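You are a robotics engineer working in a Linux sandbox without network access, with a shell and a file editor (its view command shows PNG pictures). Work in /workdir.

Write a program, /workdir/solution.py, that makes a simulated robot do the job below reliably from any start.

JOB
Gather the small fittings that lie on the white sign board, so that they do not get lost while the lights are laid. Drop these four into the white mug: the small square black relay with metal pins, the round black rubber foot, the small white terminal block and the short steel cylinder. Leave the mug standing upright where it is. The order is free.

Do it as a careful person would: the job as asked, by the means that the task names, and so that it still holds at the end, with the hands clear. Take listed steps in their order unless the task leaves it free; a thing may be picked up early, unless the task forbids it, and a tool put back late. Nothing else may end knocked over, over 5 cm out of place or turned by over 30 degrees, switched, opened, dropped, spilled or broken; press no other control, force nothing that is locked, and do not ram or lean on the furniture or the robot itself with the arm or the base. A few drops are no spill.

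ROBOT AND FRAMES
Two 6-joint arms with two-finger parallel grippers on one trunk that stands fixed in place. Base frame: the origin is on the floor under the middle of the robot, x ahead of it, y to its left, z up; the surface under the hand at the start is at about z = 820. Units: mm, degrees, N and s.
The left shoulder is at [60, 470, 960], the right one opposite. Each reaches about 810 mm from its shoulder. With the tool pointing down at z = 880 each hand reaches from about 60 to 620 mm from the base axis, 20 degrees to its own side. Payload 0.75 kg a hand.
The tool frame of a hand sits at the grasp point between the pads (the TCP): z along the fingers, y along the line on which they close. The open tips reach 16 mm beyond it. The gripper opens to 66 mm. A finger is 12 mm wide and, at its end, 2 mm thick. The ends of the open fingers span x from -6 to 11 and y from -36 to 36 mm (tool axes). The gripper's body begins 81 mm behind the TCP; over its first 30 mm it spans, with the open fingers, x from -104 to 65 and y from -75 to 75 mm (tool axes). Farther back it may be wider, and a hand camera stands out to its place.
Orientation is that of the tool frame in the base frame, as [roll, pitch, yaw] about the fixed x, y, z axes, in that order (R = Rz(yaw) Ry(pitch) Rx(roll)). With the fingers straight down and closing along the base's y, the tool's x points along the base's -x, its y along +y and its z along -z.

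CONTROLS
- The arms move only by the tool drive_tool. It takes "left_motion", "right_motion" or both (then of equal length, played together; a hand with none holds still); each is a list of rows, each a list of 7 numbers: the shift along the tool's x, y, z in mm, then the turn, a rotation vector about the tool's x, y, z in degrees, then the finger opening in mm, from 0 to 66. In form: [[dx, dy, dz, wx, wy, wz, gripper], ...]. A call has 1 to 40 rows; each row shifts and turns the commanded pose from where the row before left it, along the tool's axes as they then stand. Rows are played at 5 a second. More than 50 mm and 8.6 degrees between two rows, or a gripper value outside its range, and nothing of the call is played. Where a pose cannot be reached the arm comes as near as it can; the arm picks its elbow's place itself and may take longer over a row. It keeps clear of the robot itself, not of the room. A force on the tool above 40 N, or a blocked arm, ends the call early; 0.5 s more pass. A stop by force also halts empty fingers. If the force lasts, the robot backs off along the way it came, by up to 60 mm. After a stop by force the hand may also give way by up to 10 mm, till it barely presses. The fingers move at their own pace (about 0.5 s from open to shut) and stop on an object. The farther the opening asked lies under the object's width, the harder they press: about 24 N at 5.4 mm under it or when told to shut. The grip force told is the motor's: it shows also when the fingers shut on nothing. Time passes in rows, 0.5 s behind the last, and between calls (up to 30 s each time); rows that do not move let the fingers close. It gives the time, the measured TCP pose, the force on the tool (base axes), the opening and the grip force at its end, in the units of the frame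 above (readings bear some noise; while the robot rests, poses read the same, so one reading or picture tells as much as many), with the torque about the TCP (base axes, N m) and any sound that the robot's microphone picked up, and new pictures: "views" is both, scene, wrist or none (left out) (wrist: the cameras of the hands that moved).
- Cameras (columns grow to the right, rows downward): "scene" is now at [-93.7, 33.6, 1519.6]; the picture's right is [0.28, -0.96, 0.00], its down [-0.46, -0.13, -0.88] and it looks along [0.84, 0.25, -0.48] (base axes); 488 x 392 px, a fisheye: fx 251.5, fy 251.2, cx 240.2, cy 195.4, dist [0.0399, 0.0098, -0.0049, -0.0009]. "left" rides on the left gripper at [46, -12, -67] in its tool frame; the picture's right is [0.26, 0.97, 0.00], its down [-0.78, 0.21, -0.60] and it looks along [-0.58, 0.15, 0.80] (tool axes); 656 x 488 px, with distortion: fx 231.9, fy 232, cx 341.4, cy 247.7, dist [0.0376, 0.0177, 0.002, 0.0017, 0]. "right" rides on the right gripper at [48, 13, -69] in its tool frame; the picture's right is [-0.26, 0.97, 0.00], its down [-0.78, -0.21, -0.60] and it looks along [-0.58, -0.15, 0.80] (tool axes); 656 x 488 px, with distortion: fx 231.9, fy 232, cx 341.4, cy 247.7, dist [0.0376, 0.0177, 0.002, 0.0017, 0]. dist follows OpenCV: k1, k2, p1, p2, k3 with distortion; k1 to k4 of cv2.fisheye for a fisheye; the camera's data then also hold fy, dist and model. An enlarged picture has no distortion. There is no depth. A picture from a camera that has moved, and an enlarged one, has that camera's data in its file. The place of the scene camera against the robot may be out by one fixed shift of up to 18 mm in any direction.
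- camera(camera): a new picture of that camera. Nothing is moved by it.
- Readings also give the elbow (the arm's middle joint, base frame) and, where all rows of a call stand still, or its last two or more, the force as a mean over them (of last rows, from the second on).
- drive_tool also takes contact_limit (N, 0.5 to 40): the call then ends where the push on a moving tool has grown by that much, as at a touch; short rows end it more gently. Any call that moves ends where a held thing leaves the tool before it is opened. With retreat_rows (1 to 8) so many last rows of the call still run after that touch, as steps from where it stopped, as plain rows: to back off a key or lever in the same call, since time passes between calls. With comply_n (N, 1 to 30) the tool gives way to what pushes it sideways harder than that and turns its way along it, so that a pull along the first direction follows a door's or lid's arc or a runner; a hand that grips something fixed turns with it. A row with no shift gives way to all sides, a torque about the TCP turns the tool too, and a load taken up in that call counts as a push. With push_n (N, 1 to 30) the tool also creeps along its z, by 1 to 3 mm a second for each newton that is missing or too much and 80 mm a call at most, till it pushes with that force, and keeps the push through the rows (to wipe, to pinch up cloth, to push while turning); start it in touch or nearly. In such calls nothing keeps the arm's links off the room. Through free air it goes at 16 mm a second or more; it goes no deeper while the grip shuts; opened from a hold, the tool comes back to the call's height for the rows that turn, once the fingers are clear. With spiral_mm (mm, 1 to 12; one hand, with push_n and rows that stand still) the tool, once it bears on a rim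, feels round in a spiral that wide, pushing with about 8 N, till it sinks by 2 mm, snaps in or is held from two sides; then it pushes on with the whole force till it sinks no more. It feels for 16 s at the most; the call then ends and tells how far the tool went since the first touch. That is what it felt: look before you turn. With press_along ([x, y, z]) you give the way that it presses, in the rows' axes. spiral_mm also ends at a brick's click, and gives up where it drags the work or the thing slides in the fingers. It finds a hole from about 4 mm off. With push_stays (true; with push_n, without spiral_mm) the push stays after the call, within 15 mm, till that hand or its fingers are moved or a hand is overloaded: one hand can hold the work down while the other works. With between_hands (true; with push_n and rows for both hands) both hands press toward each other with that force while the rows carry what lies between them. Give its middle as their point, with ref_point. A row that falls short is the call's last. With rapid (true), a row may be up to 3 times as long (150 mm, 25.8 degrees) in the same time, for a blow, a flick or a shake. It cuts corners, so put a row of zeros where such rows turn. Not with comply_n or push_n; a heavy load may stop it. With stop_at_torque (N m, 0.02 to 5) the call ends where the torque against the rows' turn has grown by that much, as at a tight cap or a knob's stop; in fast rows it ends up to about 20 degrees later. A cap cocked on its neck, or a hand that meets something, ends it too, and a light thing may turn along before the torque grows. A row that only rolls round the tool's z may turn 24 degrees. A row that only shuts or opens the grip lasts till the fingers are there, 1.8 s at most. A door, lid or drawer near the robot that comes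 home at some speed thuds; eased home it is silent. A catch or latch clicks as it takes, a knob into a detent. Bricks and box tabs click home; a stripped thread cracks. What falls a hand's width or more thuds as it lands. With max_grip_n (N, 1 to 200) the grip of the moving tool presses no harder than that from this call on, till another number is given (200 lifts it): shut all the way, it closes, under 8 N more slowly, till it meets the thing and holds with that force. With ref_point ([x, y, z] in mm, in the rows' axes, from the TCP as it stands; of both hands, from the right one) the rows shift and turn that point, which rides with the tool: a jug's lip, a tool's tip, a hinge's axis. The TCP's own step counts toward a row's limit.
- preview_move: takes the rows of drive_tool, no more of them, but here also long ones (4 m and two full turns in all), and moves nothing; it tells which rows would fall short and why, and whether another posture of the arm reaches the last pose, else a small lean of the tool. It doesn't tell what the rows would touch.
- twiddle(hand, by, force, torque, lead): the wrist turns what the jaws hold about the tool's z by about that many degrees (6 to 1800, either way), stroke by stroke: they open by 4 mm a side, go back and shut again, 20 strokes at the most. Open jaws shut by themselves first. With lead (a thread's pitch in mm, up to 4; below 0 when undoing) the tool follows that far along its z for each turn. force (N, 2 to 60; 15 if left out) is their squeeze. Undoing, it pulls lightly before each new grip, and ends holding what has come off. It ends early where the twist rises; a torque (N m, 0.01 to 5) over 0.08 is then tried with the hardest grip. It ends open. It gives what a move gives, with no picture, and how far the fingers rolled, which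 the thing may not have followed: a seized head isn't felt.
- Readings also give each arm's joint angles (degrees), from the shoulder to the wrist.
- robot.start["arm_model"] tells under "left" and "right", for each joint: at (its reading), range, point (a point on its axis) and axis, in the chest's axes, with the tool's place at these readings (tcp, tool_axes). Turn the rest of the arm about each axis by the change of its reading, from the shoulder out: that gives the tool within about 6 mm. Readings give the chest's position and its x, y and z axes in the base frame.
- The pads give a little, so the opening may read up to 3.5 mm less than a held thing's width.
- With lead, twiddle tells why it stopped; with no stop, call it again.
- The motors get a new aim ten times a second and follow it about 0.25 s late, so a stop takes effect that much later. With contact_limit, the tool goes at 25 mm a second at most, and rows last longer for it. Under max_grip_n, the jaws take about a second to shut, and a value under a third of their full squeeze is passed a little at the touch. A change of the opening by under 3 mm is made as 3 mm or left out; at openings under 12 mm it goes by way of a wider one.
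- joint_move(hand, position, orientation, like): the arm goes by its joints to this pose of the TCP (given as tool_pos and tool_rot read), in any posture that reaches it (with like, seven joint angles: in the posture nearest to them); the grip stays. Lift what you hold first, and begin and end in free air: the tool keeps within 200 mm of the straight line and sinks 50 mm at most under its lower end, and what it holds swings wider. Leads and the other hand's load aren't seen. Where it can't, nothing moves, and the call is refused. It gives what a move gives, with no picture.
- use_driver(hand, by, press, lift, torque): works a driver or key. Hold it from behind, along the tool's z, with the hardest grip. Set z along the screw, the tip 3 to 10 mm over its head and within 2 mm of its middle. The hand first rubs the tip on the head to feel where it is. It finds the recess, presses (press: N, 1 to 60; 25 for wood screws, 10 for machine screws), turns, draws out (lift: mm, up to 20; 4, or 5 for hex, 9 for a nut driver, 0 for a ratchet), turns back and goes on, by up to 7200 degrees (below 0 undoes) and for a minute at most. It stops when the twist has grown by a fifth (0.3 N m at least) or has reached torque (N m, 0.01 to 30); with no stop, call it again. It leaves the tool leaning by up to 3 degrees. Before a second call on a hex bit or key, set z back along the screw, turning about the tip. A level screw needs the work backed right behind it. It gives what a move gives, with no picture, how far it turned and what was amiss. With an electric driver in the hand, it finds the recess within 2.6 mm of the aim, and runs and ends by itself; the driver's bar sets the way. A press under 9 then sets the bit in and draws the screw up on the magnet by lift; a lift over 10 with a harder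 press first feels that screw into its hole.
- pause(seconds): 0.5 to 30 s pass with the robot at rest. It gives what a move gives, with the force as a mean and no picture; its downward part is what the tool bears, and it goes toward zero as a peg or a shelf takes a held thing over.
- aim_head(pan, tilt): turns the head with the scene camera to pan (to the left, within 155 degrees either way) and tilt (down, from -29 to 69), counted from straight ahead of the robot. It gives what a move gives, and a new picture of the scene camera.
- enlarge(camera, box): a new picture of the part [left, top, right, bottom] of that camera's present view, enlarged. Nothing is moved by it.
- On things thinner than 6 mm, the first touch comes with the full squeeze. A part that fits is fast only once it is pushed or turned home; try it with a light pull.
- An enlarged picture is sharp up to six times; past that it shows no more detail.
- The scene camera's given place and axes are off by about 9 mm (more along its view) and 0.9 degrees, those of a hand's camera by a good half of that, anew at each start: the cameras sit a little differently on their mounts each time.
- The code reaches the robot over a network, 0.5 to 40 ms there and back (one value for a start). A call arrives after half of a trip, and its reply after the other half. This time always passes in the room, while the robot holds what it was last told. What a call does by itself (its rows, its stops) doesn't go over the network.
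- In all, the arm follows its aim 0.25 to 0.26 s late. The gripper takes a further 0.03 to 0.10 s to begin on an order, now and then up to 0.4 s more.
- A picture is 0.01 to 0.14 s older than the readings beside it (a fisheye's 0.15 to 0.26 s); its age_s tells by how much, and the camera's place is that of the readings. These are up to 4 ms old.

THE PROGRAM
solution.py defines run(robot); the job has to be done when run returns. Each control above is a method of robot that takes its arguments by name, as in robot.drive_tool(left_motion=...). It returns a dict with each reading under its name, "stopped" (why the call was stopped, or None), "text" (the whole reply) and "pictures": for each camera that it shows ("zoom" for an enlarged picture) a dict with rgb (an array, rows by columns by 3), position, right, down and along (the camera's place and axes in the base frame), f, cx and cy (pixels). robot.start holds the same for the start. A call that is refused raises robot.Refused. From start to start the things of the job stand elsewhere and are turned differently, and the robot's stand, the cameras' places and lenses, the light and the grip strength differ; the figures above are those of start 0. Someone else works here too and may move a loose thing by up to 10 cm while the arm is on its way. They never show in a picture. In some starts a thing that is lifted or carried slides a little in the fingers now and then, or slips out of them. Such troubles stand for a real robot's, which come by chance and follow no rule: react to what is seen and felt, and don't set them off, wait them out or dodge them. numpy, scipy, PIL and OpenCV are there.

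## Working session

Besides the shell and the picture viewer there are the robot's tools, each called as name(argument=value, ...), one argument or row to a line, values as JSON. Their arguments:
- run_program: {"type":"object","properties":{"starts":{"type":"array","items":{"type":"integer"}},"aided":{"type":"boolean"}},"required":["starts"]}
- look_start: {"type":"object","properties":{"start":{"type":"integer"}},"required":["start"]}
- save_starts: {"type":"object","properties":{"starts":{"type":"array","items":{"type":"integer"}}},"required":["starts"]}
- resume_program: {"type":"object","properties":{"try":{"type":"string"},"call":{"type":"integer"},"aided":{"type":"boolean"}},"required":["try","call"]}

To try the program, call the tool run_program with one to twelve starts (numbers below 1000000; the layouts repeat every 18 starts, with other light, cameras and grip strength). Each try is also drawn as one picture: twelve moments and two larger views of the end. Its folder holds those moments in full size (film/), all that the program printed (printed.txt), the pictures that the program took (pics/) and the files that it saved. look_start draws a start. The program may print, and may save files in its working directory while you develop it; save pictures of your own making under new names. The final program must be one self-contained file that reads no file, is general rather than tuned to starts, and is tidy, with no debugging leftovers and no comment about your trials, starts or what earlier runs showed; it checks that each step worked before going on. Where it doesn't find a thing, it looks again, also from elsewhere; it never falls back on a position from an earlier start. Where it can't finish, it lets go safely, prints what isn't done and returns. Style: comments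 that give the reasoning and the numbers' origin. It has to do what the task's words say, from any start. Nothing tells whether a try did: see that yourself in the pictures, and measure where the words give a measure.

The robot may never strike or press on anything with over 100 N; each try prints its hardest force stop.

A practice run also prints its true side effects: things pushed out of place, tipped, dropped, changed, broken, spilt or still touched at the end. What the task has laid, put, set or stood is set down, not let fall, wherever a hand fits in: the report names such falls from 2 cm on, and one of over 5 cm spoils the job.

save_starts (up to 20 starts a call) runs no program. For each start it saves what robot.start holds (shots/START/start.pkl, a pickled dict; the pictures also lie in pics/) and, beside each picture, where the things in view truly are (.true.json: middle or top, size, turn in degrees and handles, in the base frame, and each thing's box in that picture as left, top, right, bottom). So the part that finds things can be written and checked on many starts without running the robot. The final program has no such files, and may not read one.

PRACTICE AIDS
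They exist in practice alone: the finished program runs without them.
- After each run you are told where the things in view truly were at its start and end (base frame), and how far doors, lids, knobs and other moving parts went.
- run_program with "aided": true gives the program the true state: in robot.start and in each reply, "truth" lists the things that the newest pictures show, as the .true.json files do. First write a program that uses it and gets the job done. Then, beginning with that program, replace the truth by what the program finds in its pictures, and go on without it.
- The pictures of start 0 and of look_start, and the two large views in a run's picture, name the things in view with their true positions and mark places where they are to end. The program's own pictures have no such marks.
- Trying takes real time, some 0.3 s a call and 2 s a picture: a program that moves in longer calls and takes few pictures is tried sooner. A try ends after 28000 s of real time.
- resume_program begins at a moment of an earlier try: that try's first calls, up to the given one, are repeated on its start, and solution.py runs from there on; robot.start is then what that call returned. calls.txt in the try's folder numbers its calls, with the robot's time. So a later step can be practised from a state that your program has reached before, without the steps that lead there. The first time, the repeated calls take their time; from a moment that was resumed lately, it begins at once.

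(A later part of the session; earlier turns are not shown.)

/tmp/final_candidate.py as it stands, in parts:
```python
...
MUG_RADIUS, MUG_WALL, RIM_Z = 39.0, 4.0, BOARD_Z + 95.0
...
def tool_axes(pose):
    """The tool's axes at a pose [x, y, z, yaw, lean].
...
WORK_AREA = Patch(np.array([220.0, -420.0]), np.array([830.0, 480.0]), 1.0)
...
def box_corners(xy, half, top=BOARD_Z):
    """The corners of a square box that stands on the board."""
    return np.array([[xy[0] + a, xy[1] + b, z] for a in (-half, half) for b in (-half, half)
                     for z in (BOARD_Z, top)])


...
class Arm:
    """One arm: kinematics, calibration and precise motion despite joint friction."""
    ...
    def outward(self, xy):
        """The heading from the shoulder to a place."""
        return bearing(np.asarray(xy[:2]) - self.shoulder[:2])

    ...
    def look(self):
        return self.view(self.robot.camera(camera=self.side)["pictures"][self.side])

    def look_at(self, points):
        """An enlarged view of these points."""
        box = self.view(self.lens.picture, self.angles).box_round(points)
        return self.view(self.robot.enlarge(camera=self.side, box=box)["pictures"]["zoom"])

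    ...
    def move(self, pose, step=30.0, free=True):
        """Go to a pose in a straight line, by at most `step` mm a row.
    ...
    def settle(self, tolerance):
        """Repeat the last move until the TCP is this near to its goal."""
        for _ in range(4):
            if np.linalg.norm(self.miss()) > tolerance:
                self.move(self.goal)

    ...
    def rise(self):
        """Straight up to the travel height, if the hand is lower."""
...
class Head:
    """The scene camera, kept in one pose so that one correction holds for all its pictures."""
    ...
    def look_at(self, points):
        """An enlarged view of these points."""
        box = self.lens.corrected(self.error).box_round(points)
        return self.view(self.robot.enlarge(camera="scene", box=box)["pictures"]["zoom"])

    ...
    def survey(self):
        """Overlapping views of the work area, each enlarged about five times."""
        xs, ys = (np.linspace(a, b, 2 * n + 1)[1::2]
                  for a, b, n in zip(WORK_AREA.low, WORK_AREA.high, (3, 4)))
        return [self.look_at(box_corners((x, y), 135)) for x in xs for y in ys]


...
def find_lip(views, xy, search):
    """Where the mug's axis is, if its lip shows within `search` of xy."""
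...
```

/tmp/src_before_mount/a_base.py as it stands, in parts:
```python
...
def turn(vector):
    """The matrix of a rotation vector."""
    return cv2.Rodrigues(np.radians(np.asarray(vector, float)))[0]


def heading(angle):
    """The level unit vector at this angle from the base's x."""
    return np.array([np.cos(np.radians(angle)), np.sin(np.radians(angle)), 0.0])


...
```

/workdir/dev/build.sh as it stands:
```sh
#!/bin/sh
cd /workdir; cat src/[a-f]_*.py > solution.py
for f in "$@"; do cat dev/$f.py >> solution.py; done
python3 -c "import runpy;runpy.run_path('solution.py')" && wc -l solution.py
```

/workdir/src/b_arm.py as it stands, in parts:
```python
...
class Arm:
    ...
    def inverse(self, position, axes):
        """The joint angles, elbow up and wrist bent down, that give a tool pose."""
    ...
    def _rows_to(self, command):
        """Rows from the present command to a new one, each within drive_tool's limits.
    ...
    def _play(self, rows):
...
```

View /tmp/m.png

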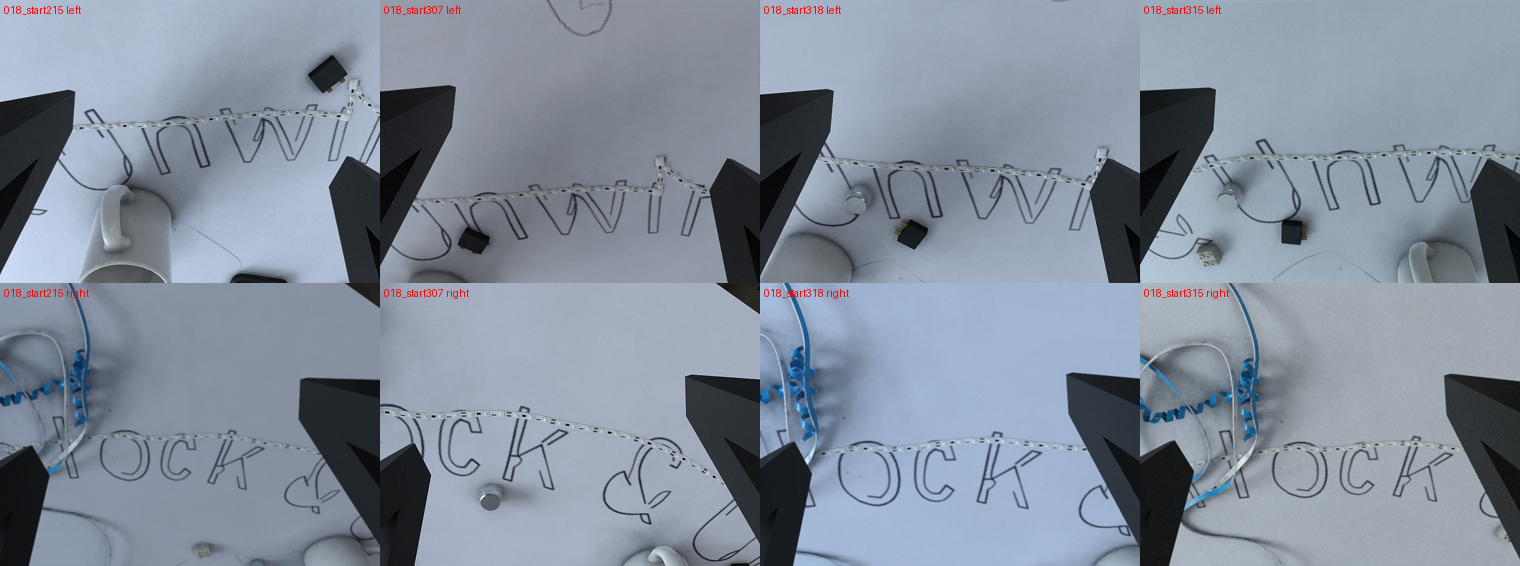

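run_program(
  starts=[400,401,402,403,404,405,406,407,408,409,410,411],
  aided=false,
)

```text
start 400: the program ran to its end; ended at 253 s after 174 calls; force stops 0; side effects: none; picture: runs/019_start400/film.png
truly, at the start (base frame, mm): small black relay middle [516.0, 255.0, 825.0], turned -150.0 degrees; mug middle [596.0, 165.0, 867.0], turned 93.0 degrees; terminal block middle [514.0, 18.0, 826.0], turned -5.0 degrees; rubber bumper middle [535.0, 58.0, 824.0], turned -149.0 degrees; steel sign standoff middle [607.0, -17.0, 829.0], turned -94.0 degrees; curled blue liner scrap middle [455.0, -369.0, 834.0], its own corners [[488.0, -442.0, 837.0], [485.0, -339.0, 829.0], [489.0, -337.0, 827.0], [488.0, -437.0, 837.0]], 66% lying open
truly, at the end (base frame, mm): small black relay middle [612.0, 157.0, 831.0], turned 162.0 degrees; mug middle [596.0, 165.0, 867.0], turned 93.0 degrees; rubber bumper middle [586.0, 127.0, 831.0], turned -166.0 degrees; steel sign standoff middle [607.0, 126.0, 837.0], turned -14.0 degrees; curled blue liner scrap middle [455.0, -369.0, 834.0], its own corners [[488.0, -442.0, 837.0], [485.0, -339.0, 829.0], [489.0, -337.0, 827.0], [488.0, -437.0, 837.0]], 66% lying open; self-adhesive light strip middle [584.0, -340.0, 829.0], its own corners [[552.0, -345.0, 821.0], [931.0, -205.0, 823.0], [931.0, -205.0, 829.0], [551.0, -349.0, 821.0]], 98% lying open; blue backing liner middle [585.0, -340.0, 829.0], its own corners [[512.0, -329.0, 826.0], [930.0, -204.0, 823.0], [930.0, -204.0, 829.0], [511.0, -333.0, 822.0]], 99% lying open
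truly, parts that move: black smartphone side button slides from 0 (shut) to 1 (open) mm: -0 at the start, -0 to -0 on the way, -0 at the end
The relay is in the mug.
The rubber foot is in the mug.
The terminal block is in the mug.
The steel cylinder is in the mug.

start 401: the program ran to its end; ended at 336 s after 217 calls; force stops 0; side effects: none; picture: runs/019_start401/film.png
truly, at the start (base frame, mm): small black relay middle [522.0, 87.0, 824.0], turned -147.0 degrees; mug middle [534.0, -125.0, 867.0], turned -9.0 degrees; terminal block middle [440.0, -71.0, 826.0], turned -160.0 degrees; rubber bumper middle [447.0, 42.0, 824.0], turned -23.0 degrees; steel sign standoff middle [397.0, -113.0, 829.0], turned 156.0 degrees; curled blue liner scrap middle [405.0, -419.0, 834.0], its own corners [[438.0, -492.0, 837.0], [435.0, -389.0, 829.0], [439.0, -387.0, 827.0], [438.0, -487.0, 837.0]], 66% lying open; self-adhesive light strip middle [534.0, -390.0, 829.0], its own corners [[502.0, -395.0, 821.0], [881.0, -255.0, 823.0], [881.0, -255.0, 829.0], [501.0, -399.0, 821.0]], 98% lying open; blue backing liner middle [535.0, -390.0, 829.0], its own corners [[462.0, -379.0, 826.0], [880.0, -254.0, 823.0], [880.0, -254.0, 829.0], [461.0, -383.0, 822.0]], 99% lying open
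truly, at the end (base frame, mm): small black relay middle [534.0, -128.0, 831.0], turned -54.0 degrees; mug middle [534.0, -125.0, 867.0], turned -9.0 degrees; terminal block middle [514.0, -138.0, 840.0], turned -90.0 degrees; rubber bumper middle [497.0, -138.0, 836.0], turned 2.0 degrees; steel sign standoff middle [517.0, -115.0, 836.0], turned 157.0 degrees; curled blue liner scrap middle [405.0, -419.0, 834.0], its own corners [[438.0, -492.0, 837.0], [435.0, -389.0, 829.0], [439.0, -387.0, 827.0], [438.0, -487.0, 837.0]], 66% lying open; self-adhesive light strip middle [534.0, -390.0, 829.0], its own corners [[502.0, -395.0, 821.0], [881.0, -255.0, 823.0], [881.0, -255.0, 829.0], [501.0, -399.0, 821.0]], 98% lying open; blue backing liner middle [535.0, -390.0, 829.0], its own corners [[462.0, -379.0, 826.0], [880.0, -254.0, 823.0], [880.0, -254.0, 829.0], [461.0, -383.0, 822.0]], 99% lying open
truly, parts that move: black smartphone side button slides from 0 (shut) to 1 (open) mm: -0 at the start, -0 to -0 on the way, -0 at the end
Setback: the fingers closed to 0 mm, not on the terminal block
The relay is in the mug.
The rubber foot is in the mug.
The terminal block is in the mug.
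The steel cylinder is in the mug.

start 402: the program ran to its end; ended at 207 s after 150 calls; force stops 0; side effects: none; picture: runs/019_start402/film.png
truly, at the start (base frame, mm): small black relay middle [505.0, 265.0, 824.0], turned 95.0 degrees; mug middle [473.0, 111.0, 867.0], turned -16.0 degrees; terminal block middle [427.0, -74.0, 826.0], turned -65.0 degrees; steel sign standoff middle [389.0, -66.0, 829.0], turned -175.0 degrees; curled blue liner scrap middle [405.0, -319.0, 834.0], its own corners [[438.0, -392.0, 837.0], [435.0, -289.0, 829.0], [439.0, -287.0, 827.0], [438.0, -387.0, 837.0]], 66% lying open; self-adhesive light strip middle [533.0, -290.0, 829.0], its own corners [[502.0, -295.0, 821.0], [881.0, -155.0, 823.0], [881.0, -155.0, 829.0], [500.0, -300.0, 821.0]], 98% lying open; blue backing liner middle [535.0, -290.0, 829.0], its own corners [[462.0, -279.0, 826.0], [880.0, -154.0, 823.0], [880.0, -154.0, 829.0], [461.0, -283.0, 822.0]], 99% lying open
truly, at the end (base frame, mm): small black relay middle [468.0, 103.0, 831.0], turned 111.0 degrees; mug middle [473.0, 111.0, 867.0], turned -16.0 degrees; terminal block middle [466.0, 125.0, 833.0], turned 19.0 degrees; rubber bumper middle [457.0, 116.0, 843.0], turned -26.0 degrees; steel sign standoff middle [435.0, 113.0, 836.0], turned -155.0 degrees; curled blue liner scrap middle [405.0, -319.0, 834.0], its own corners [[438.0, -392.0, 837.0], [435.0, -289.0, 829.0], [439.0, -287.0, 827.0], [438.0, -387.0, 837.0]], 66% lying open; self-adhesive light strip middle [533.0, -290.0, 829.0], its own corners [[502.0, -295.0, 821.0], [881.0, -155.0, 823.0], [881.0, -155.0, 829.0], [500.0, -300.0, 821.0]], 98% lying open; blue backing liner middle [535.0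, -290.0, 829.0], its own corners [[462.0, -279.0, 826.0], [880.0, -154.0, 823.0], [880.0, -154.0, 829.0], [461.0, -283.0, 822.0]], 99% lying open
truly, parts that move: black smartphone side button slides from 0 (shut) to 1 (open) mm: -0 at the start, -0 to -0 on the way, -0 at the end
The relay is in the mug.
The rubber foot is in the mug.
The terminal block is in the mug.
The steel cylinder is in the mug.

start 403: the program ran to its end; ended at 241 s after 171 calls; force stops 0; side effects: none; picture: runs/019_start403/film.png
truly, at the start (base frame, mm): small black relay middle [371.0, 229.0, 824.0], turned 169.0 degrees; mug middle [499.0, 115.0, 867.0], turned 26.0 degrees; terminal block middle [452.0, -115.0, 826.0], turned 63.0 degrees; rubber bumper middle [495.0, 268.0, 824.0], turned -4.0 degrees; steel sign standoff middle [393.0, -44.0, 829.0], turned -87.0 degrees; curled blue liner scrap middle [405.0, -319.0, 834.0], its own corners [[438.0, -392.0, 837.0], [435.0, -289.0, 829.0], [439.0, -287.0, 827.0], [438.0, -387.0, 837.0]], 66% lying open; self-adhesive light strip middle [533.0, -290.0, 829.0], its own corners [[502.0, -295.0, 821.0], [881.0, -155.0, 823.0], [881.0, -155.0, 829.0], [500.0, -300.0, 821.0]], 98% lying open; blue backing liner middle [535.0, -290.0, 829.0], its own corners [[462.0, -279.0, 826.0], [880.0, -154.0, 823.0], [880.0, -154.0, 829.0], [461.0, -283.0, 822.0]], 99% lying open
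truly, at the end (base frame, mm): small black relay middle [503.0, 110.0, 836.0], turned 180.0 degrees; mug middle [499.0, 115.0, 867.0], turned 26.0 degrees; terminal block middle [469.0, 123.0, 837.0], turned 42.0 degrees; rubber bumper middle [491.0, 92.0, 831.0], turned -14.0 degrees; steel sign standoff middle [459.0, 105.0, 836.0], turned -150.0 degrees; curled blue liner scrap middle [405.0, -319.0, 834.0], its own corners [[438.0, -392.0, 837.0], [435.0, -289.0, 829.0], [439.0, -287.0, 827.0], [438.0, -387.0, 837.0]], 66% lying open; self-adhesive light strip middle [533.0, -290.0, 829.0], its own corners [[502.0, -295.0, 821.0], [881.0, -155.0, 823.0], [881.0, -155.0, 829.0], [500.0, -300.0, 821.0]], 98% lying open; blue backing liner middle [535.0, -290.0, 829.0], its own corners [[462.0, -279.0, 826.0], [880.0, -154.0, 823.0], [880.0, -154.0, 829.0], [461.0, -283.0, 822.0]], 99% lying open
truly, parts that move: black smartphone side button slides from 0 (shut) to 1 (open) mm: -0 at the start, -0 to -0 on the way, -0 at the end
The relay is in the mug.
The rubber foot is in the mug.
The terminal block is in the mug.
The steel cylinder is in the mug.

start 404: the program ran to its end; ended at 315 s after 205 calls; force stops 0; side effects: none; picture: runs/019_start404/film.png
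truly, at the start (base frame, mm): small black relay middle [460.0, 45.0, 824.0], turned 150.0 degrees; mug middle [552.0, 89.0, 867.0], turned 86.0 degrees; terminal block middle [678.0, -132.0, 826.0], turned -168.0 degrees; rubber bumper middle [632.0, 205.0, 824.0], turned 103.0 degrees; steel sign standoff middle [489.0, -120.0, 829.0], turned 81.0 degrees; curled blue liner scrap middle [405.0, -369.0, 834.0], its own corners [[438.0, -442.0, 837.0], [435.0, -339.0, 829.0], [439.0, -337.0, 827.0], [438.0, -437.0, 837.0]], 66% lying open; self-adhesive light strip middle [533.0, -340.0, 829.0], its own corners [[502.0, -345.0, 821.0], [881.0, -205.0, 823.0], [881.0, -205.0, 829.0], [500.0, -350.0, 821.0]], 98% lying open; blue backing liner middle [535.0, -340.0, 829.0], its own corners [[462.0, -329.0, 826.0], [880.0, -204.0, 823.0], [880.0, -204.0, 829.0], [461.0, -333.0, 822.0]], 99% lying open
truly, at the end (base frame, mm): small black relay middle [565.0, 57.0, 831.0], turned 136.0 degrees; mug middle [552.0, 89.0, 867.0], turned 86.0 degrees; terminal block middle [566.0, 86.0, 833.0], turned -38.0 degrees; steel sign standoff middle [565.0, 56.0, 845.0], turned 129.0 degrees; curled blue liner scrap middle [405.0, -369.0, 834.0], its own corners [[438.0, -442.0, 837.0], [435.0, -339.0, 829.0], [439.0, -337.0, 827.0], [438.0, -437.0, 837.0]], 66% lying open; self-adhesive light strip middle [533.0, -340.0, 829.0], its own corners [[502.0, -345.0, 821.0], [881.0, -205.0, 823.0], [881.0, -205.0, 829.0], [500.0, -350.0, 821.0]], 98% lying open; blue backing liner middle [535.0, -340.0, 829.0], its own corners [[462.0, -329.0, 826.0], [880.0, -204.0, 823.0], [880.0, -204.0, 829.0], [461.0, -333.0, 822.0]], 99% lying open
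truly, parts that move: black smartphone side button slides from 0 (shut) to 1 (open) mm: -0 at the start, -0 to -0 on the way, -0 at the end
Setback: the relay is not where it was seen
The relay is in the mug.
The rubber foot is in the mug.
The terminal block is in the mug.
The steel cylinder is in the mug.

start 405: the program ran to its end; ended at 234 s after 171 calls; force stops 0; side effects: none; picture: runs/019_start405/film.png
truly, at the start (base frame, mm): small black relay middle [447.0, 111.0, 824.0], turned -124.0 degrees; mug middle [539.0, 217.0, 867.0], turned 177.0 degrees; terminal block middle [434.0, 20.0, 826.0], turned 164.0 degrees; rubber bumper middle [625.0, 326.0, 824.0], turned -90.0 degrees; steel sign standoff middle [384.0, 87.0, 829.0], turned -1.0 degrees; curled blue liner scrap middle [405.0, -319.0, 834.0], its own corners [[438.0, -392.0, 837.0], [435.0, -289.0, 829.0], [439.0, -287.0, 827.0], [438.0, -387.0, 837.0]], 66% lying open; self-adhesive light strip middle [533.0, -290.0, 829.0], its own corners [[502.0, -295.0, 821.0], [881.0, -155.0, 823.0], [881.0, -155.0, 829.0], [500.0, -300.0, 821.0]], 98% lying open; blue backing liner middle [535.0, -290.0, 829.0], its own corners [[462.0, -279.0, 826.0], [880.0, -154.0, 823.0], [880.0, -154.0, 829.0], [461.0, -283.0, 822.0]], 99% lying open
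truly, at the end (base frame, mm): small black relay middle [542.0, 226.0, 831.0], turned 9.0 degrees; mug middle [539.0, 217.0, 867.0], turned 177.0 degrees; terminal block middle [575.0, 201.0, 835.0], turned -112.0 degrees; rubber bumper middle [567.0, 232.0, 831.0], turned 124.0 degrees; steel sign standoff middle [547.0, 200.0, 837.0], turned 90.0 degrees; curled blue liner scrap middle [405.0, -319.0, 834.0], its own corners [[438.0, -392.0, 837.0], [435.0, -289.0, 829.0], [439.0, -287.0, 827.0], [438.0, -387.0, 837.0]], 66% lying open; self-adhesive light strip middle [533.0, -290.0, 829.0], its own corners [[502.0, -295.0, 821.0], [881.0, -155.0, 823.0], [881.0, -155.0, 829.0], [500.0, -300.0, 821.0]], 98% lying open; blue backing liner middle [535.0, -290.0, 829.0], its own corners [[462.0, -279.0, 826.0], [880.0, -154.0, 823.0], [880.0, -154.0, 829.0], [461.0, -283.0, 822.0]], 99% lying open
truly, parts that move: black smartphone side button slides from 0 (shut) to 1 (open) mm: -0 at the start, -0 to -0 on the way, -0 at the end
Setback: the relay is not where it was seen
The relay is in the mug.
The rubber foot is in the mug.
The terminal block is in the mug.
The steel cylinder is in the mug.

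start 406: the program ran to its end; ended at 210 s after 145 calls; force stops 0; side effects: none; picture: runs/019_start406/film.png
truly, at the start (base frame, mm): small black relay middle [569.0, 181.0, 824.0], turned 165.0 degrees; mug middle [434.0, 27.0, 867.0], turned 144.0 degrees; terminal block middle [651.0, -148.0, 826.0], turned -137.0 degrees; rubber bumper middle [624.0, 234.0, 824.0], turned -27.0 degrees; steel sign standoff middle [368.0, -143.0, 829.0], turned -115.0 degrees
truly, at the end (base frame, mm): small black relay middle [430.0, 7.0, 836.0], turned -16.0 degrees; mug middle [434.0, 27.0, 867.0], turned 144.0 degrees; terminal block middle [448.0, -6.0, 844.0], turned -126.0 degrees; rubber bumper middle [449.0, -3.0, 831.0], turned 166.0 degrees; steel sign standoff middle [467.0, 9.0, 836.0], turned 1.0 degrees; curled blue liner scrap middle [405.0, -419.0, 834.0], its own corners [[438.0, -492.0, 837.0], [435.0, -389.0, 829.0], [439.0, -387.0, 827.0], [438.0, -487.0, 837.0]], 66% lying open; self-adhesive light strip middle [534.0, -390.0, 829.0], its own corners [[502.0, -395.0, 821.0], [881.0, -255.0, 823.0], [881.0, -255.0, 829.0], [501.0, -399.0, 821.0]], 98% lying open; blue backing liner middle [535.0, -390.0, 829.0], its own corners [[462.0, -379.0, 826.0], [880.0, -254.0, 823.0], [880.0, -254.0, 829.0], [461.0, -383.0, 822.0]], 99% lying open
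truly, parts that move: black smartphone side button slides from 0 (shut) to 1 (open) mm: -0 at the start, -0 to -0 on the way, -0 at the end
The relay is in the mug.
The rubber foot is in the mug.
The terminal block is in the mug.
The steel cylinder is in the mug.

start 407: the program ran to its end; ended at 231 s after 158 calls; force stops 0; side effects: none; picture: runs/019_start407/film.png
truly, at the start (base frame, mm): small black relay middle [453.0, 251.0, 824.0], turned 109.0 degrees; mug middle [528.0, 55.0, 867.0], turned -145.0 degrees; terminal block middle [636.0, -123.0, 826.0], turned -93.0 degrees; rubber bumper middle [415.0, 191.0, 824.0], turned 93.0 degrees; steel sign standoff middle [368.0, 18.0, 829.0], turned 38.0 degrees; curled blue liner scrap middle [405.0, -319.0, 834.0], its own corners [[438.0, -392.0, 837.0], [435.0, -289.0, 829.0], [439.0, -287.0, 827.0], [438.0, -387.0, 837.0]], 66% lying open; self-adhesive light strip middle [534.0, -290.0, 829.0], its own corners [[502.0, -295.0, 821.0], [881.0, -155.0, 823.0], [881.0, -155.0, 829.0], [501.0, -299.0, 821.0]], 98% lying open; blue backing liner middle [535.0, -290.0, 829.0], its own corners [[462.0, -279.0, 826.0], [880.0, -154.0, 823.0], [880.0, -154.0, 829.0], [461.0, -283.0, 822.0]], 99% lying open
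truly, at the end (base frame, mm): small black relay middle [542.0, 57.0, 831.0], turned 129.0 degrees; mug middle [529.0, 55.0, 867.0], turned -145.0 degrees; terminal block middle [531.0, 49.0, 842.0], turned 98.0 degrees; rubber bumper middle [560.0, 44.0, 836.0], turned 39.0 degrees; curled blue liner scrap middle [405.0, -319.0, 834.0], its own corners [[438.0, -392.0, 837.0], [435.0, -289.0, 829.0], [439.0, -287.0, 827.0], [438.0, -387.0, 837.0]], 66% lying open; self-adhesive light strip middle [534.0, -290.0, 829.0], its own corners [[502.0, -295.0, 821.0], [881.0, -155.0, 823.0], [881.0, -155.0, 829.0], [501.0, -299.0, 821.0]], 98% lying open; blue backing liner middle [535.0, -290.0, 829.0], its own corners [[462.0, -279.0, 826.0], [880.0, -154.0, 823.0], [880.0, -154.0, 829.0], [461.0, -283.0, 822.0]], 99% lying open
truly, parts that move: black smartphone side button slides from 0 (shut) to 1 (open) mm: -0 at the start, -0 to -0 on the way, -0 at the end
The relay is in the mug.
The rubber foot is in the mug.
The terminal block is in the mug.
The steel cylinder is in the mug.

start 408: the program ran to its end; ended at 209 s after 144 calls; force stops 0; side effects: none; picture: runs/019_start408/film.png
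truly, at the start (base frame, mm): small black relay middle [464.0, 118.0, 824.0], turned 34.0 degrees; mug middle [483.0, 8.0, 867.0], turned 4.0 degrees; terminal block middle [504.0, -71.0, 826.0], turned 91.0 degrees; rubber bumper middle [606.0, 260.0, 824.0], turned 37.0 degrees; steel sign standoff middle [409.0, 95.0, 829.0], turned 141.0 degrees; curled blue liner scrap middle [405.0, -369.0, 834.0], its own corners [[438.0, -442.0, 837.0], [435.0, -339.0, 829.0], [439.0, -337.0, 827.0], [438.0, -437.0, 837.0]], 66% lying open; self-adhesive light strip middle [533.0, -340.0, 829.0], its own corners [[502.0, -345.0, 821.0], [881.0, -205.0, 823.0], [881.0, -205.0, 829.0], [500.0, -350.0, 821.0]], 98% lying open; blue backing liner middle [535.0, -340.0, 829.0], its own corners [[462.0, -329.0, 826.0], [880.0, -204.0, 823.0], [880.0, -204.0, 829.0], [461.0, -333.0, 822.0]], 99% lying open
truly, at the end (base frame, mm): small black relay middle [470.0, 2.0, 846.0], turned -79.0 degrees; mug middle [483.0, 8.0, 867.0], turned 4.0 degrees; rubber bumper middle [463.0, 6.0, 831.0], turned 9.0 degrees; steel sign standoff middle [468.0, -12.0, 836.0], turned -58.0 degrees; curled blue liner scrap middle [405.0, -369.0, 834.0], its own corners [[438.0, -442.0, 837.0], [435.0, -339.0, 829.0], [439.0, -337.0, 827.0], [438.0, -437.0, 837.0]], 66% lying open; self-adhesive light strip middle [533.0, -340.0, 829.0], its own corners [[502.0, -345.0, 821.0], [881.0, -205.0, 823.0], [881.0, -205.0, 829.0], [500.0, -350.0, 821.0]], 98% lying open; blue backing liner middle [535.0, -340.0, 829.0], its own corners [[462.0, -329.0, 826.0], [880.0, -204.0, 823.0], [880.0, -204.0, 829.0], [461.0, -333.0, 822.0]], 99% lying open
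truly, parts that move: black smartphone side button slides from 0 (shut) to 1 (open) mm: -0 at the start, -0 to -0 on the way, -0 at the end
The relay is in the mug.
The rubber foot is in the mug.
The terminal block is in the mug.
The steel cylinder is in the mug.

start 409: the program ran to its end; ended at 237 s after 148 calls; force stops 0; side effects: none; picture: runs/019_start409/film.png
truly, at the start (base frame, mm): small black relay middle [546.0, 209.0, 824.0], turned 28.0 degrees; mug middle [491.0, -45.0, 867.0], turned -89.0 degrees; terminal block middle [640.0, -168.0, 826.0], turned -170.0 degrees; rubber bumper middle [668.0, 213.0, 824.0], turned 166.0 degrees; steel sign standoff middle [585.0, -102.0, 829.0], turned -171.0 degrees; curled blue liner scrap middle [455.0, -419.0, 834.0], its own corners [[488.0, -492.0, 837.0], [485.0, -389.0, 829.0], [489.0, -387.0, 827.0], [488.0, -487.0, 837.0]], 66% lying open
truly, at the end (base frame, mm): mug middle [491.0, -45.0, 867.0], turned -89.0 degrees; rubber bumper middle [499.0, -27.0, 831.0], turned 140.0 degrees; curled blue liner scrap middle [455.0, -419.0, 834.0], its own corners [[488.0, -492.0, 837.0], [485.0, -389.0, 829.0], [489.0, -387.0, 827.0], [488.0, -487.0, 837.0]], 66% lying open; self-adhesive light strip middle [583.0, -390.0, 829.0], its own corners [[552.0, -395.0, 821.0], [931.0, -255.0, 823.0], [931.0, -255.0, 829.0], [550.0, -400.0, 821.0]], 98% lying open; blue backing liner middle [585.0, -390.0, 829.0], its own corners [[512.0, -379.0, 826.0], [930.0, -254.0, 823.0], [930.0, -254.0, 829.0], [511.0, -383.0, 822.0]], 99% lying open
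truly, parts that move: black smartphone side button slides from 0 (shut) to 1 (open) mm: -0 at the start, -0 to -0 on the way, -0 at the end
The relay is in the mug.
The rubber foot is in the mug.
The terminal block is in the mug.
The steel cylinder is in the mug.

start 410: the program ran to its end; ended at 263 s after 168 calls; force stops 0; side effects: none; picture: runs/019_start410/film.png
truly, at the start (base frame, mm): small black relay middle [398.0, 231.0, 825.0], turned 26.0 degrees; mug middle [492.0, 66.0, 867.0], turned 71.0 degrees; terminal block middle [461.0, -37.0, 826.0], turned -134.0 degrees; rubber bumper middle [570.0, 223.0, 824.0], turned 36.0 degrees; steel sign standoff middle [455.0, -87.0, 829.0], turned -107.0 degrees; curled blue liner scrap middle [405.0, -319.0, 834.0], its own corners [[438.0, -392.0, 837.0], [435.0, -289.0, 829.0], [439.0, -287.0, 827.0], [438.0, -387.0, 837.0]], 66% lying open; self-adhesive light strip middle [534.0, -290.0, 829.0], its own corners [[502.0, -295.0, 821.0], [881.0, -155.0, 823.0], [881.0, -155.0, 829.0], [501.0, -299.0, 821.0]], 98% lying open; blue backing liner middle [535.0, -290.0, 829.0], its own corners [[462.0, -279.0, 826.0], [880.0, -154.0, 823.0], [880.0, -154.0, 829.0], [461.0, -283.0, 822.0]], 99% lying open
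truly, at the end (base frame, mm): small black relay middle [468.0, 46.0, 839.0], turned -138.0 degrees; mug middle [492.0, 66.0, 867.0], turned 71.0 degrees; terminal block middle [510.0, 42.0, 835.0], turned 77.0 degrees; rubber bumper middle [490.0, 38.0, 831.0], turned 9.0 degrees; steel sign standoff middle [502.0, 63.0, 836.0], turned 1.0 degrees; curled blue liner scrap middle [405.0, -319.0, 834.0], its own corners [[438.0, -392.0, 837.0], [435.0, -289.0, 829.0], [439.0, -287.0, 827.0], [438.0, -387.0, 837.0]], 66% lying open; self-adhesive light strip middle [534.0, -290.0, 829.0], its own corners [[502.0, -295.0, 821.0], [881.0, -155.0, 823.0], [881.0, -155.0, 829.0], [501.0, -299.0, 821.0]], 98% lying open; blue backing liner middle [535.0, -290.0, 829.0], its own corners [[462.0, -279.0, 826.0], [880.0, -154.0, 823.0], [880.0, -154.0, 829.0], [461.0, -283.0, 822.0]], 99% lying open
truly, parts that move: black smartphone side button slides from 0 (shut) to 1 (open) mm: -0 at the start, -0 to -0 on the way, -0 at the end
Setback: the terminal block is not where it was seen
The relay is in the mug.
The rubber foot is in the mug.
The terminal block is in the mug.
The steel cylinder is in the mug.

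start 411: the program ran to its end; ended at 189 s after 145 calls; force stops 0; side effects: none; picture: runs/019_start411/film.png
truly, at the start (base frame, mm): small black relay middle [360.0, 197.0, 824.0], turned 155.0 degrees; mug middle [588.0, 50.0, 867.0], turned 0.0 degrees; terminal block middle [488.0, -6.0, 826.0], turned 10.0 degrees; rubber bumper middle [525.0, 124.0, 824.0], turned -75.0 degrees; steel sign standoff middle [460.0, 66.0, 829.0], turned 139.0 degrees; curled blue liner scrap middle [405.0, -369.0, 834.0], its own corners [[438.0, -442.0, 837.0], [435.0, -339.0, 829.0], [439.0, -337.0, 827.0], [438.0, -437.0, 837.0]], 66% lying open
truly, at the end (base frame, mm): mug middle [588.0, 50.0, 867.0], turned 0.0 degrees; terminal block middle [564.0, 58.0, 842.0], turned 76.0 degrees; steel sign standoff middle [584.0, 52.0, 836.0], turned 138.0 degrees; curled blue liner scrap middle [405.0, -369.0, 834.0], its own corners [[438.0, -442.0, 837.0], [435.0, -339.0, 829.0], [439.0, -337.0, 827.0], [438.0, -437.0, 837.0]], 66% lying open; self-adhesive light strip middle [533.0, -340.0, 829.0], its own corners [[502.0, -345.0, 821.0], [881.0, -205.0, 823.0], [881.0, -205.0, 829.0], [500.0, -350.0, 821.0]], 98% lying open; blue backing liner middle [535.0, -340.0, 829.0], its own corners [[462.0, -329.0, 826.0], [880.0, -204.0, 823.0], [880.0, -204.0, 829.0], [461.0, -333.0, 822.0]], 99% lying open
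truly, parts that move: black smartphone side button slides from 0 (shut) to 1 (open) mm: -0 at the start, -0 to -0 on the way, -0 at the end
The relay is in the mug.
The rubber foot is in the mug.
The terminal block is in the mug.
The steel cylinder is in the mug.
```

```bash
cd /workdir && cp solution.py /tmp/final_candidate.py && cat > dev/peek.py <<'E'


def run(robot):
    head = Head(robot)
    xy = find_lip(head.survey(), WORK_AREA.middle, 450)
    robot.start.setdefault("pictures", {})
    side = "left" if xy[1] > 0 else "right"
    robot.start["pictures"][side] = robot.camera(camera=side)["pictures"][side]
    arm = Arm(robot, side)
    yaw = arm.outward(xy)
    pose = np.r_[np.r_[xy, 1045] - tool_axes([0, 0, 0, yaw, 25]) @ arm.told_mount[0], yaw, 25]
    arm.rise()
    arm.move(pose)
    arm.settle(4)
    view = arm.look_at(box_corners(xy, 50, RIM_Z))
    cv2.imwrite("peek.png", view.picture["rgb"][..., ::-1])
    arm.look()
E
dev/build.sh peek; for r in 019_start400 019_start404 019_start407 019_start408 019_start409 019_start411 018_start307; do echo $r $(tail -1 runs/$r/calls.txt); done
```

```text
1427 solution.py
019_start400 174 252.8 s enlarge
019_start404 205 315.3 s enlarge
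019_start407 158 230.8 s enlarge
019_start408 144 208.7 s enlarge
019_start409 148 237.5 s enlarge
019_start411 145 188.6 s enlarge
018_start307 167 227.9 s enlarge
```

resume_program(
  try="019_start409",
  call=148,
)

```text
start 409: the program ran to its end; ended at 250 s after 21 calls; force stops 0; side effects: none; picture: runs/020_start409/film.png
truly, at the start (base frame, mm): small black relay middle [546.0, 209.0, 824.0], turned 28.0 degrees; mug middle [491.0, -45.0, 867.0], turned -89.0 degrees; terminal block middle [640.0, -168.0, 826.0], turned -170.0 degrees; rubber bumper middle [668.0, 213.0, 824.0], turned 166.0 degrees; steel sign standoff middle [585.0, -102.0, 829.0], turned -171.0 degrees; curled blue liner scrap middle [455.0, -419.0, 834.0], its own corners [[488.0, -492.0, 837.0], [485.0, -389.0, 829.0], [489.0, -387.0, 827.0], [488.0, -487.0, 837.0]], 66% lying open
truly, at the end (base frame, mm): small black relay middle [480.0, -12.0, 831.0], turned 158.0 degrees; mug middle [491.0, -45.0, 867.0], turned -89.0 degrees; rubber bumper middle [499.0, -27.0, 831.0], turned 140.0 degrees; steel sign standoff middle [489.0, -46.0, 836.0], turned -176.0 degrees; black smartphone middle [743.0, 27.0, 825.0], turned -134.0 degrees; self-adhesive light strip middle [583.0, -390.0, 829.0], its own corners [[552.0, -395.0, 821.0], [931.0, -255.0, 823.0], [931.0, -255.0, 829.0], [550.0, -400.0, 821.0]], 98% lying open; blue backing liner middle [585.0, -390.0, 829.0], its own corners [[512.0, -379.0, 826.0], [930.0, -254.0, 823.0], [930.0, -254.0, 829.0], [511.0, -383.0, 822.0]], 99% lying open; curled blue liner scrap middle [455.0, -419.0, 834.0], its own corners [[488.0, -492.0, 837.0], [485.0, -389.0, 829.0], [489.0, -387.0,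 827.0], [488.0, -487.0, 837.0]], 66% lying open; silver foil pouch middle [865.0, 62.0, 825.0]
truly, parts that move: black smartphone side button slides from 0 (shut) to 1 (open) mm: -0 at the start, -0 to -0 on the way, -0 at the end
```

```bash
cd /workdir && ls runs/020_start409 runs/020_start409/pics | tr '\n' ' ' | cut -c1-700
```

```text
runs/020_start409: calls.txt film film.png peek.png pics printed.txt solution.py  runs/020_start409/pics: 174_zoom.json 174_zoom.png 175_scene.json 175_scene.png 176_zoom.json 176_zoom.png 177_zoom.json 177_zoom.png 178_zoom.json 178_zoom.png 179_zoom.json 179_zoom.png 180_zoom.json 180_zoom.png 181_zoom.json 181_zoom.png 182_zoom.json 182_zoom.png 183_zoom.json 183_zoom.png 184_zoom.json 184_zoom.png 185_zoom.json 185_zoom.png 186_zoom.json 186_zoom.png 187_zoom.json 187_zoom.png 188_right.json 188_right.png 194_zoom.json 194_zoom.png 195_right.json 195_right.png 
```

View /workdir/runs/020_start409/peek.png

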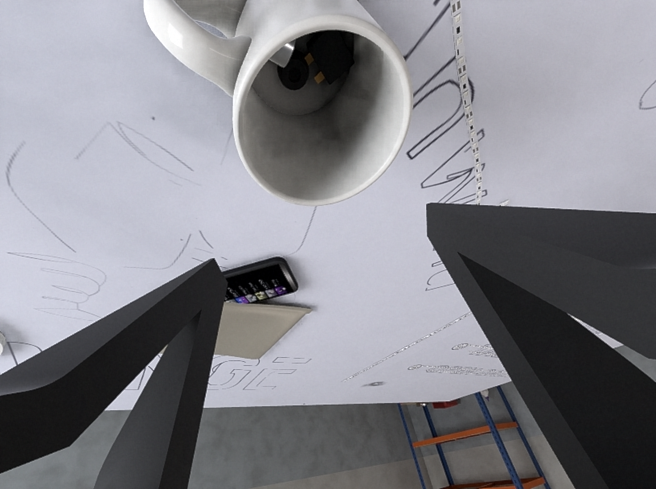

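```bash
cd /workdir && cat > dev/peek.py <<'E'


def run(robot):
    head = Head(robot)
    xy = find_lip(head.survey(), WORK_AREA.middle, 450)
    robot.start.setdefault("pictures", {})
    side = "left" if xy[1] > 0 else "right"
    robot.start["pictures"][side] = robot.camera(camera=side)["pictures"][side]
    arm = Arm(robot, side)
    yaw = arm.outward(xy)
    arm.rise()
    arm.move(np.r_[xy - 40 * heading(yaw)[:2], 1010, yaw, 30])
    best = None
    for roll in (-130, -110, 110, 130):
        axes = tool_axes([0, 0, 0, yaw, 30]) @ turn([0, 0, roll])
        position = np.r_[xy + 8 * heading(yaw)[:2], 1060] - axes @ arm.told_mount[0]
        angles = arm.inverse(position, axes)
        room = min((angles - arm.limits[:, 0])[5], (arm.limits[:, 1] - angles)[5], 5) + abs(roll) / 1000
        if best is None or room > best[0]:
            best = room, angles
    arm._play(arm._rows_to(best[1]) + [[0] * 6 + [66]] * 2)
    view = arm.look_at(box_corners(xy, 45, RIM_Z))
    cv2.imwrite("peek.png", view.picture["rgb"][..., ::-1])
    arm.look()
E
dev/build.sh peek
```

```text
1434 solution.py
```

resume_program(
  try="019_start409",
  call=148,
)

```text
start 409: the program ran to its end; ended at 250 s after 19 calls; force stops 0; side effects: none; picture: runs/021_start409/film.png
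truly, at the start (base frame, mm): small black relay middle [546.0, 209.0, 824.0], turned 28.0 degrees; mug middle [491.0, -45.0, 867.0], turned -89.0 degrees; terminal block middle [640.0, -168.0, 826.0], turned -170.0 degrees; rubber bumper middle [668.0, 213.0, 824.0], turned 166.0 degrees; steel sign standoff middle [585.0, -102.0, 829.0], turned -171.0 degrees; curled blue liner scrap middle [455.0, -419.0, 834.0], its own corners [[488.0, -492.0, 837.0], [485.0, -389.0, 829.0], [489.0, -387.0, 827.0], [488.0, -487.0, 837.0]], 66% lying open
truly, at the end (base frame, mm): small black relay middle [480.0, -12.0, 831.0], turned 158.0 degrees; mug middle [491.0, -45.0, 867.0], turned -89.0 degrees; terminal block middle [467.0, -36.0, 837.0], turned -79.0 degrees; rubber bumper middle [499.0, -27.0, 831.0], turned 140.0 degrees; steel sign standoff middle [489.0, -46.0, 836.0], turned -176.0 degrees; black smartphone middle [743.0, 27.0, 825.0], turned -134.0 degrees; silver foil pouch middle [865.0, 62.0, 825.0]; blue backing liner middle [585.0, -390.0, 829.0], its own corners [[512.0, -379.0, 826.0], [930.0, -254.0, 823.0], [930.0, -254.0, 829.0], [511.0, -383.0, 822.0]], 99% lying open
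truly, parts that move: black smartphone side button slides from 0 (shut) to 1 (open) mm: -0 at the start, -0 to -0 on the way, -0 at the end
```

resume_program(
  try="019_start400",
  call=174,
)

```text
start 400: the program ran to its end; ended at 265 s after 19 calls; force stops 0; side effects: none; picture: runs/022_start400/film.png
truly, at the start (base frame, mm): small black relay middle [516.0, 255.0, 825.0], turned -150.0 degrees; mug middle [596.0, 165.0, 867.0], turned 93.0 degrees; terminal block middle [514.0, 18.0, 826.0], turned -5.0 degrees; rubber bumper middle [535.0, 58.0, 824.0], turned -149.0 degrees; steel sign standoff middle [607.0, -17.0, 829.0], turned -94.0 degrees; curled blue liner scrap middle [455.0, -369.0, 834.0], its own corners [[488.0, -442.0, 837.0], [485.0, -339.0, 829.0], [489.0, -337.0, 827.0], [488.0, -437.0, 837.0]], 66% lying open
truly, at the end (base frame, mm): small black relay middle [612.0, 157.0, 831.0], turned 162.0 degrees; mug middle [596.0, 165.0, 867.0], turned 93.0 degrees; terminal block middle [590.0, 158.0, 835.0], turned -58.0 degrees; rubber bumper middle [586.0, 127.0, 831.0], turned -166.0 degrees; steel sign standoff middle [607.0, 126.0, 837.0], turned -14.0 degrees; black smartphone middle [743.0, 77.0, 825.0], turned -134.0 degrees; curled blue liner scrap middle [455.0, -369.0, 834.0], its own corners [[488.0, -442.0, 837.0], [485.0, -339.0, 829.0], [489.0, -337.0, 827.0], [488.0, -437.0, 837.0]], 66% lying open; silver foil pouch middle [865.0, 112.0, 825.0]; self-adhesive light strip middle [584.0, -340.0, 829.0], its own corners [[552.0, -345.0, 821.0], [931.0, -205.0, 823.0], [931.0, -205.0, 829.0], [551.0, -349.0, 821.0]], 98% lying open; blue backing liner middle [585.0, -340.0, 829.0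], its own corners [[512.0, -329.0, 826.0], [930.0, -204.0, 823.0], [930.0, -204.0, 829.0], [511.0, -333.0, 822.0]], 99% lying open
```

resume_program(
  try="019_start404",
  call=205,
)

```text
start 404: the program ran to its end; ended at 328 s after 19 calls; force stops 0; side effects: none; picture: runs/023_start404/film.png
truly, at the start (base frame, mm): small black relay middle [460.0, 45.0, 824.0], turned 150.0 degrees; mug middle [552.0, 89.0, 867.0], turned 86.0 degrees; terminal block middle [678.0, -132.0, 826.0], turned -168.0 degrees; rubber bumper middle [632.0, 205.0, 824.0], turned 103.0 degrees; steel sign standoff middle [489.0, -120.0, 829.0], turned 81.0 degrees; curled blue liner scrap middle [405.0, -369.0, 834.0], its own corners [[438.0, -442.0, 837.0], [435.0, -339.0, 829.0], [439.0, -337.0, 827.0], [438.0, -437.0, 837.0]], 66% lying open; self-adhesive light strip middle [533.0, -340.0, 829.0], its own corners [[502.0, -345.0, 821.0], [881.0, -205.0, 823.0], [881.0, -205.0, 829.0], [500.0, -350.0, 821.0]], 98% lying open; blue backing liner middle [535.0, -340.0, 829.0], its own corners [[462.0, -329.0, 826.0], [880.0, -204.0, 823.0], [880.0, -204.0, 829.0], [461.0, -333.0, 822.0]], 99% lying open
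truly, at the end (base frame, mm): small black relay middle [565.0, 57.0, 831.0], turned 136.0 degrees; mug middle [552.0, 89.0, 867.0], turned 86.0 degrees; terminal block middle [566.0, 86.0, 833.0], turned -38.0 degrees; rubber bumper middle [538.0, 86.0, 831.0], turned -29.0 degrees; steel sign standoff middle [565.0, 56.0, 845.0], turned 129.0 degrees; black smartphone side button middle [685.0, 32.0, 825.0], slid to -0.0 (shut 0.0, open 1.0); black smartphone middle [693.0, 77.0, 825.0], turned -134.0 degrees; curled blue liner scrap middle [405.0, -369.0, 834.0], its own corners [[438.0, -442.0, 837.0], [435.0, -339.0, 829.0], [439.0, -337.0, 827.0], [438.0, -437.0, 837.0]], 66% lying open; silver foil pouch middle [815.0, 112.0, 825.0]; self-adhesive light strip middle [533.0, -340.0, 829.0], its own corners [[502.0, -345.0, 821.0], [881.0, -205.0, 823.0], [881.0, -205.0, 829.0], [500.0, -350.0, 821.0]], 98% lying open; blue backing liner middle [535.0, -340.0, 829.0], its own corners [[462.0, -329.0, 826.0], [880.0, -204.0, 823.0], [880.0, -204.0, 829.0], [461.0, -333.0, 822.0]], 99% lying open
truly, parts that move: black smartphone side button slides from 0 (shut) to 1 (open) mm: -0 at the start, -0 to -0 on the way, -0 at the end
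```

resume_program(
  try="019_start407",
  call=158,
)

```text
start 407: the program ran to its end; ended at 244 s after 19 calls; force stops 0; side effects: none; picture: runs/024_start407/film.png
truly, at the start (base frame, mm): small black relay middle [453.0, 251.0, 824.0], turned 109.0 degrees; mug middle [528.0, 55.0, 867.0], turned -145.0 degrees; terminal block middle [636.0, -123.0, 826.0], turned -93.0 degrees; rubber bumper middle [415.0, 191.0, 824.0], turned 93.0 degrees; steel sign standoff middle [368.0, 18.0, 829.0], turned 38.0 degrees; curled blue liner scrap middle [405.0, -319.0, 834.0], its own corners [[438.0, -392.0, 837.0], [435.0, -289.0, 829.0], [439.0, -287.0, 827.0], [438.0, -387.0, 837.0]], 66% lying open; self-adhesive light strip middle [534.0, -290.0, 829.0], its own corners [[502.0, -295.0, 821.0], [881.0, -155.0, 823.0], [881.0, -155.0, 829.0], [501.0, -299.0, 821.0]], 98% lying open; blue backing liner middle [535.0, -290.0, 829.0], its own corners [[462.0, -279.0, 826.0], [880.0, -154.0, 823.0], [880.0, -154.0, 829.0], [461.0, -283.0, 822.0]], 99% lying open
truly, at the end (base frame, mm): small black relay middle [542.0, 57.0, 831.0], turned 129.0 degrees; mug middle [529.0, 55.0, 867.0], turned -145.0 degrees; terminal block middle [531.0, 49.0, 842.0], turned 98.0 degrees; rubber bumper middle [560.0, 44.0, 836.0], turned 39.0 degrees; steel sign standoff middle [528.0, 75.0, 836.0], turned 6.0 degrees; black smartphone side button middle [685.0, 83.0, 825.0], slid to -0.0 (shut 0.0, open 1.0); black smartphone middle [693.0, 127.0, 825.0], turned -134.0 degrees; curled blue liner scrap middle [405.0, -319.0, 834.0], its own corners [[438.0, -392.0, 837.0], [435.0, -289.0, 829.0], [439.0, -287.0, 827.0], [438.0, -387.0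, 837.0]], 66% lying open; silver foil pouch middle [815.0, 162.0, 825.0]; self-adhesive light strip middle [534.0, -290.0, 829.0], its own corners [[502.0, -295.0, 821.0], [881.0, -155.0, 823.0], [881.0, -155.0, 829.0], [501.0, -299.0, 821.0]], 98% lying open; blue backing liner middle [535.0, -290.0, 829.0], its own corners [[462.0, -279.0, 826.0], [880.0, -154.0, 823.0], [880.0, -154.0, 829.0], [461.0, -283.0, 822.0]], 99% lying open
truly, parts that move: black smartphone side button slides from 0 (shut) to 1 (open) mm: -0 at the start, -0 to -0 on the way, -0 at the end
```

resume_program(
  try="019_start408",
  call=144,
)

```text
start 408: the program ran to its end; ended at 222 s after 19 calls; force stops 0; side effects: none; picture: runs/025_start408/film.png
truly, at the start (base frame, mm): small black relay middle [464.0, 118.0, 824.0], turned 34.0 degrees; mug middle [483.0, 8.0, 867.0], turned 4.0 degrees; terminal block middle [504.0, -71.0, 826.0], turned 91.0 degrees; rubber bumper middle [606.0, 260.0, 824.0], turned 37.0 degrees; steel sign standoff middle [409.0, 95.0, 829.0], turned 141.0 degrees; curled blue liner scrap middle [405.0, -369.0, 834.0], its own corners [[438.0, -442.0, 837.0], [435.0, -339.0, 829.0], [439.0, -337.0, 827.0], [438.0, -437.0, 837.0]], 66% lying open; self-adhesive light strip middle [533.0, -340.0, 829.0], its own corners [[502.0, -345.0, 821.0], [881.0, -205.0, 823.0], [881.0, -205.0, 829.0], [500.0, -350.0, 821.0]], 98% lying open; blue backing liner middle [535.0, -340.0, 829.0], its own corners [[462.0, -329.0, 826.0], [880.0, -204.0, 823.0], [880.0, -204.0, 829.0], [461.0, -333.0, 822.0]], 99% lying open
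truly, at the end (base frame, mm): small black relay middle [470.0, 2.0, 846.0], turned -79.0 degrees; mug middle [483.0, 8.0, 867.0], turned 4.0 degrees; terminal block middle [462.0, 21.0, 838.0], turned -73.0 degrees; rubber bumper middle [463.0, 6.0, 831.0], turned 9.0 degrees; steel sign standoff middle [468.0, -12.0, 836.0], turned -58.0 degrees; black smartphone side button middle [685.0, 32.0, 825.0], slid to -0.0 (shut 0.0, open 1.0); black smartphone middle [693.0, 77.0, 825.0], turned -134.0 degrees; curled blue liner scrap middle [405.0, -369.0, 834.0], its own corners [[438.0, -442.0, 837.0], [435.0, -339.0, 829.0], [439.0, -337.0, 827.0], [438.0, -437.0, 837.0]], 66% lying open; self-adhesive light strip middle [533.0, -340.0, 829.0], its own corners [[502.0, -345.0, 821.0], [881.0, -205.0, 823.0], [881.0, -205.0, 829.0], [500.0, -350.0, 821.0]], 98% lying open; blue backing liner middle [535.0, -340.0, 829.0], its own corners [[462.0, -329.0, 826.0], [880.0, -204.0, 823.0], [880.0, -204.0, 829.0], [461.0, -333.0, 822.0]], 99% lying open; silver foil pouch middle [815.0, 112.0, 825.0]
truly, parts that move: black smartphone side button slides from 0 (shut) to 1 (open) mm: -0 at the start, -0 to -0 on the way, -0 at the end
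```

resume_program(
  try="019_start411",
  call=145,
)

```text
start 411: the program ran to its end; ended at 201 s after 19 calls; force stops 0; side effects: none; picture: runs/026_start411/film.png
truly, at the start (base frame, mm): small black relay middle [360.0, 197.0, 824.0], turned 155.0 degrees; mug middle [588.0, 50.0, 867.0], turned 0.0 degrees; terminal block middle [488.0, -6.0, 826.0], turned 10.0 degrees; rubber bumper middle [525.0, 124.0, 824.0], turned -75.0 degrees; steel sign standoff middle [460.0, 66.0, 829.0], turned 139.0 degrees; curled blue liner scrap middle [405.0, -369.0, 834.0], its own corners [[438.0, -442.0, 837.0], [435.0, -339.0, 829.0], [439.0, -337.0, 827.0], [438.0, -437.0, 837.0]], 66% lying open
truly, at the end (base frame, mm): small black relay middle [567.0, 68.0, 831.0], turned 49.0 degrees; mug middle [588.0, 50.0, 867.0], turned 0.0 degrees; terminal block middle [564.0, 58.0, 842.0], turned 76.0 degrees; rubber bumper middle [554.0, 44.0, 831.0], turned -59.0 degrees; steel sign standoff middle [584.0, 52.0, 836.0], turned 138.0 degrees; black smartphone middle [693.0, 77.0, 825.0], turned -134.0 degrees; black smartphone side button middle [685.0, 32.0, 825.0], slid to -0.0 (shut 0.0, open 1.0); curled blue liner scrap middle [405.0, -369.0, 834.0], its own corners [[438.0, -442.0, 837.0], [435.0, -339.0, 829.0], [439.0, -337.0, 827.0], [438.0, -437.0, 837.0]], 66% lying open; silver foil pouch middle [815.0, 112.0, 825.0]; self-adhesive light strip middle [533.0, -340.0, 829.0], its own corners [[502.0, -345.0, 821.0], [881.0, -205.0, 823.0], [881.0, -205.0, 829.0], [500.0, -350.0, 821.0]], 98% lying open; blue backing liner middle [535.0, -340.0, 829.0], its own corners [[462.0, -329.0, 826.0], [880.0, -204.0,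 823.0], [880.0, -204.0, 829.0], [461.0, -333.0, 822.0]], 99% lying open
truly, parts that move: black smartphone side button slides from 0 (shut) to 1 (open) mm: -0 at the start, -0 to -0 on the way, -0 at the end
```

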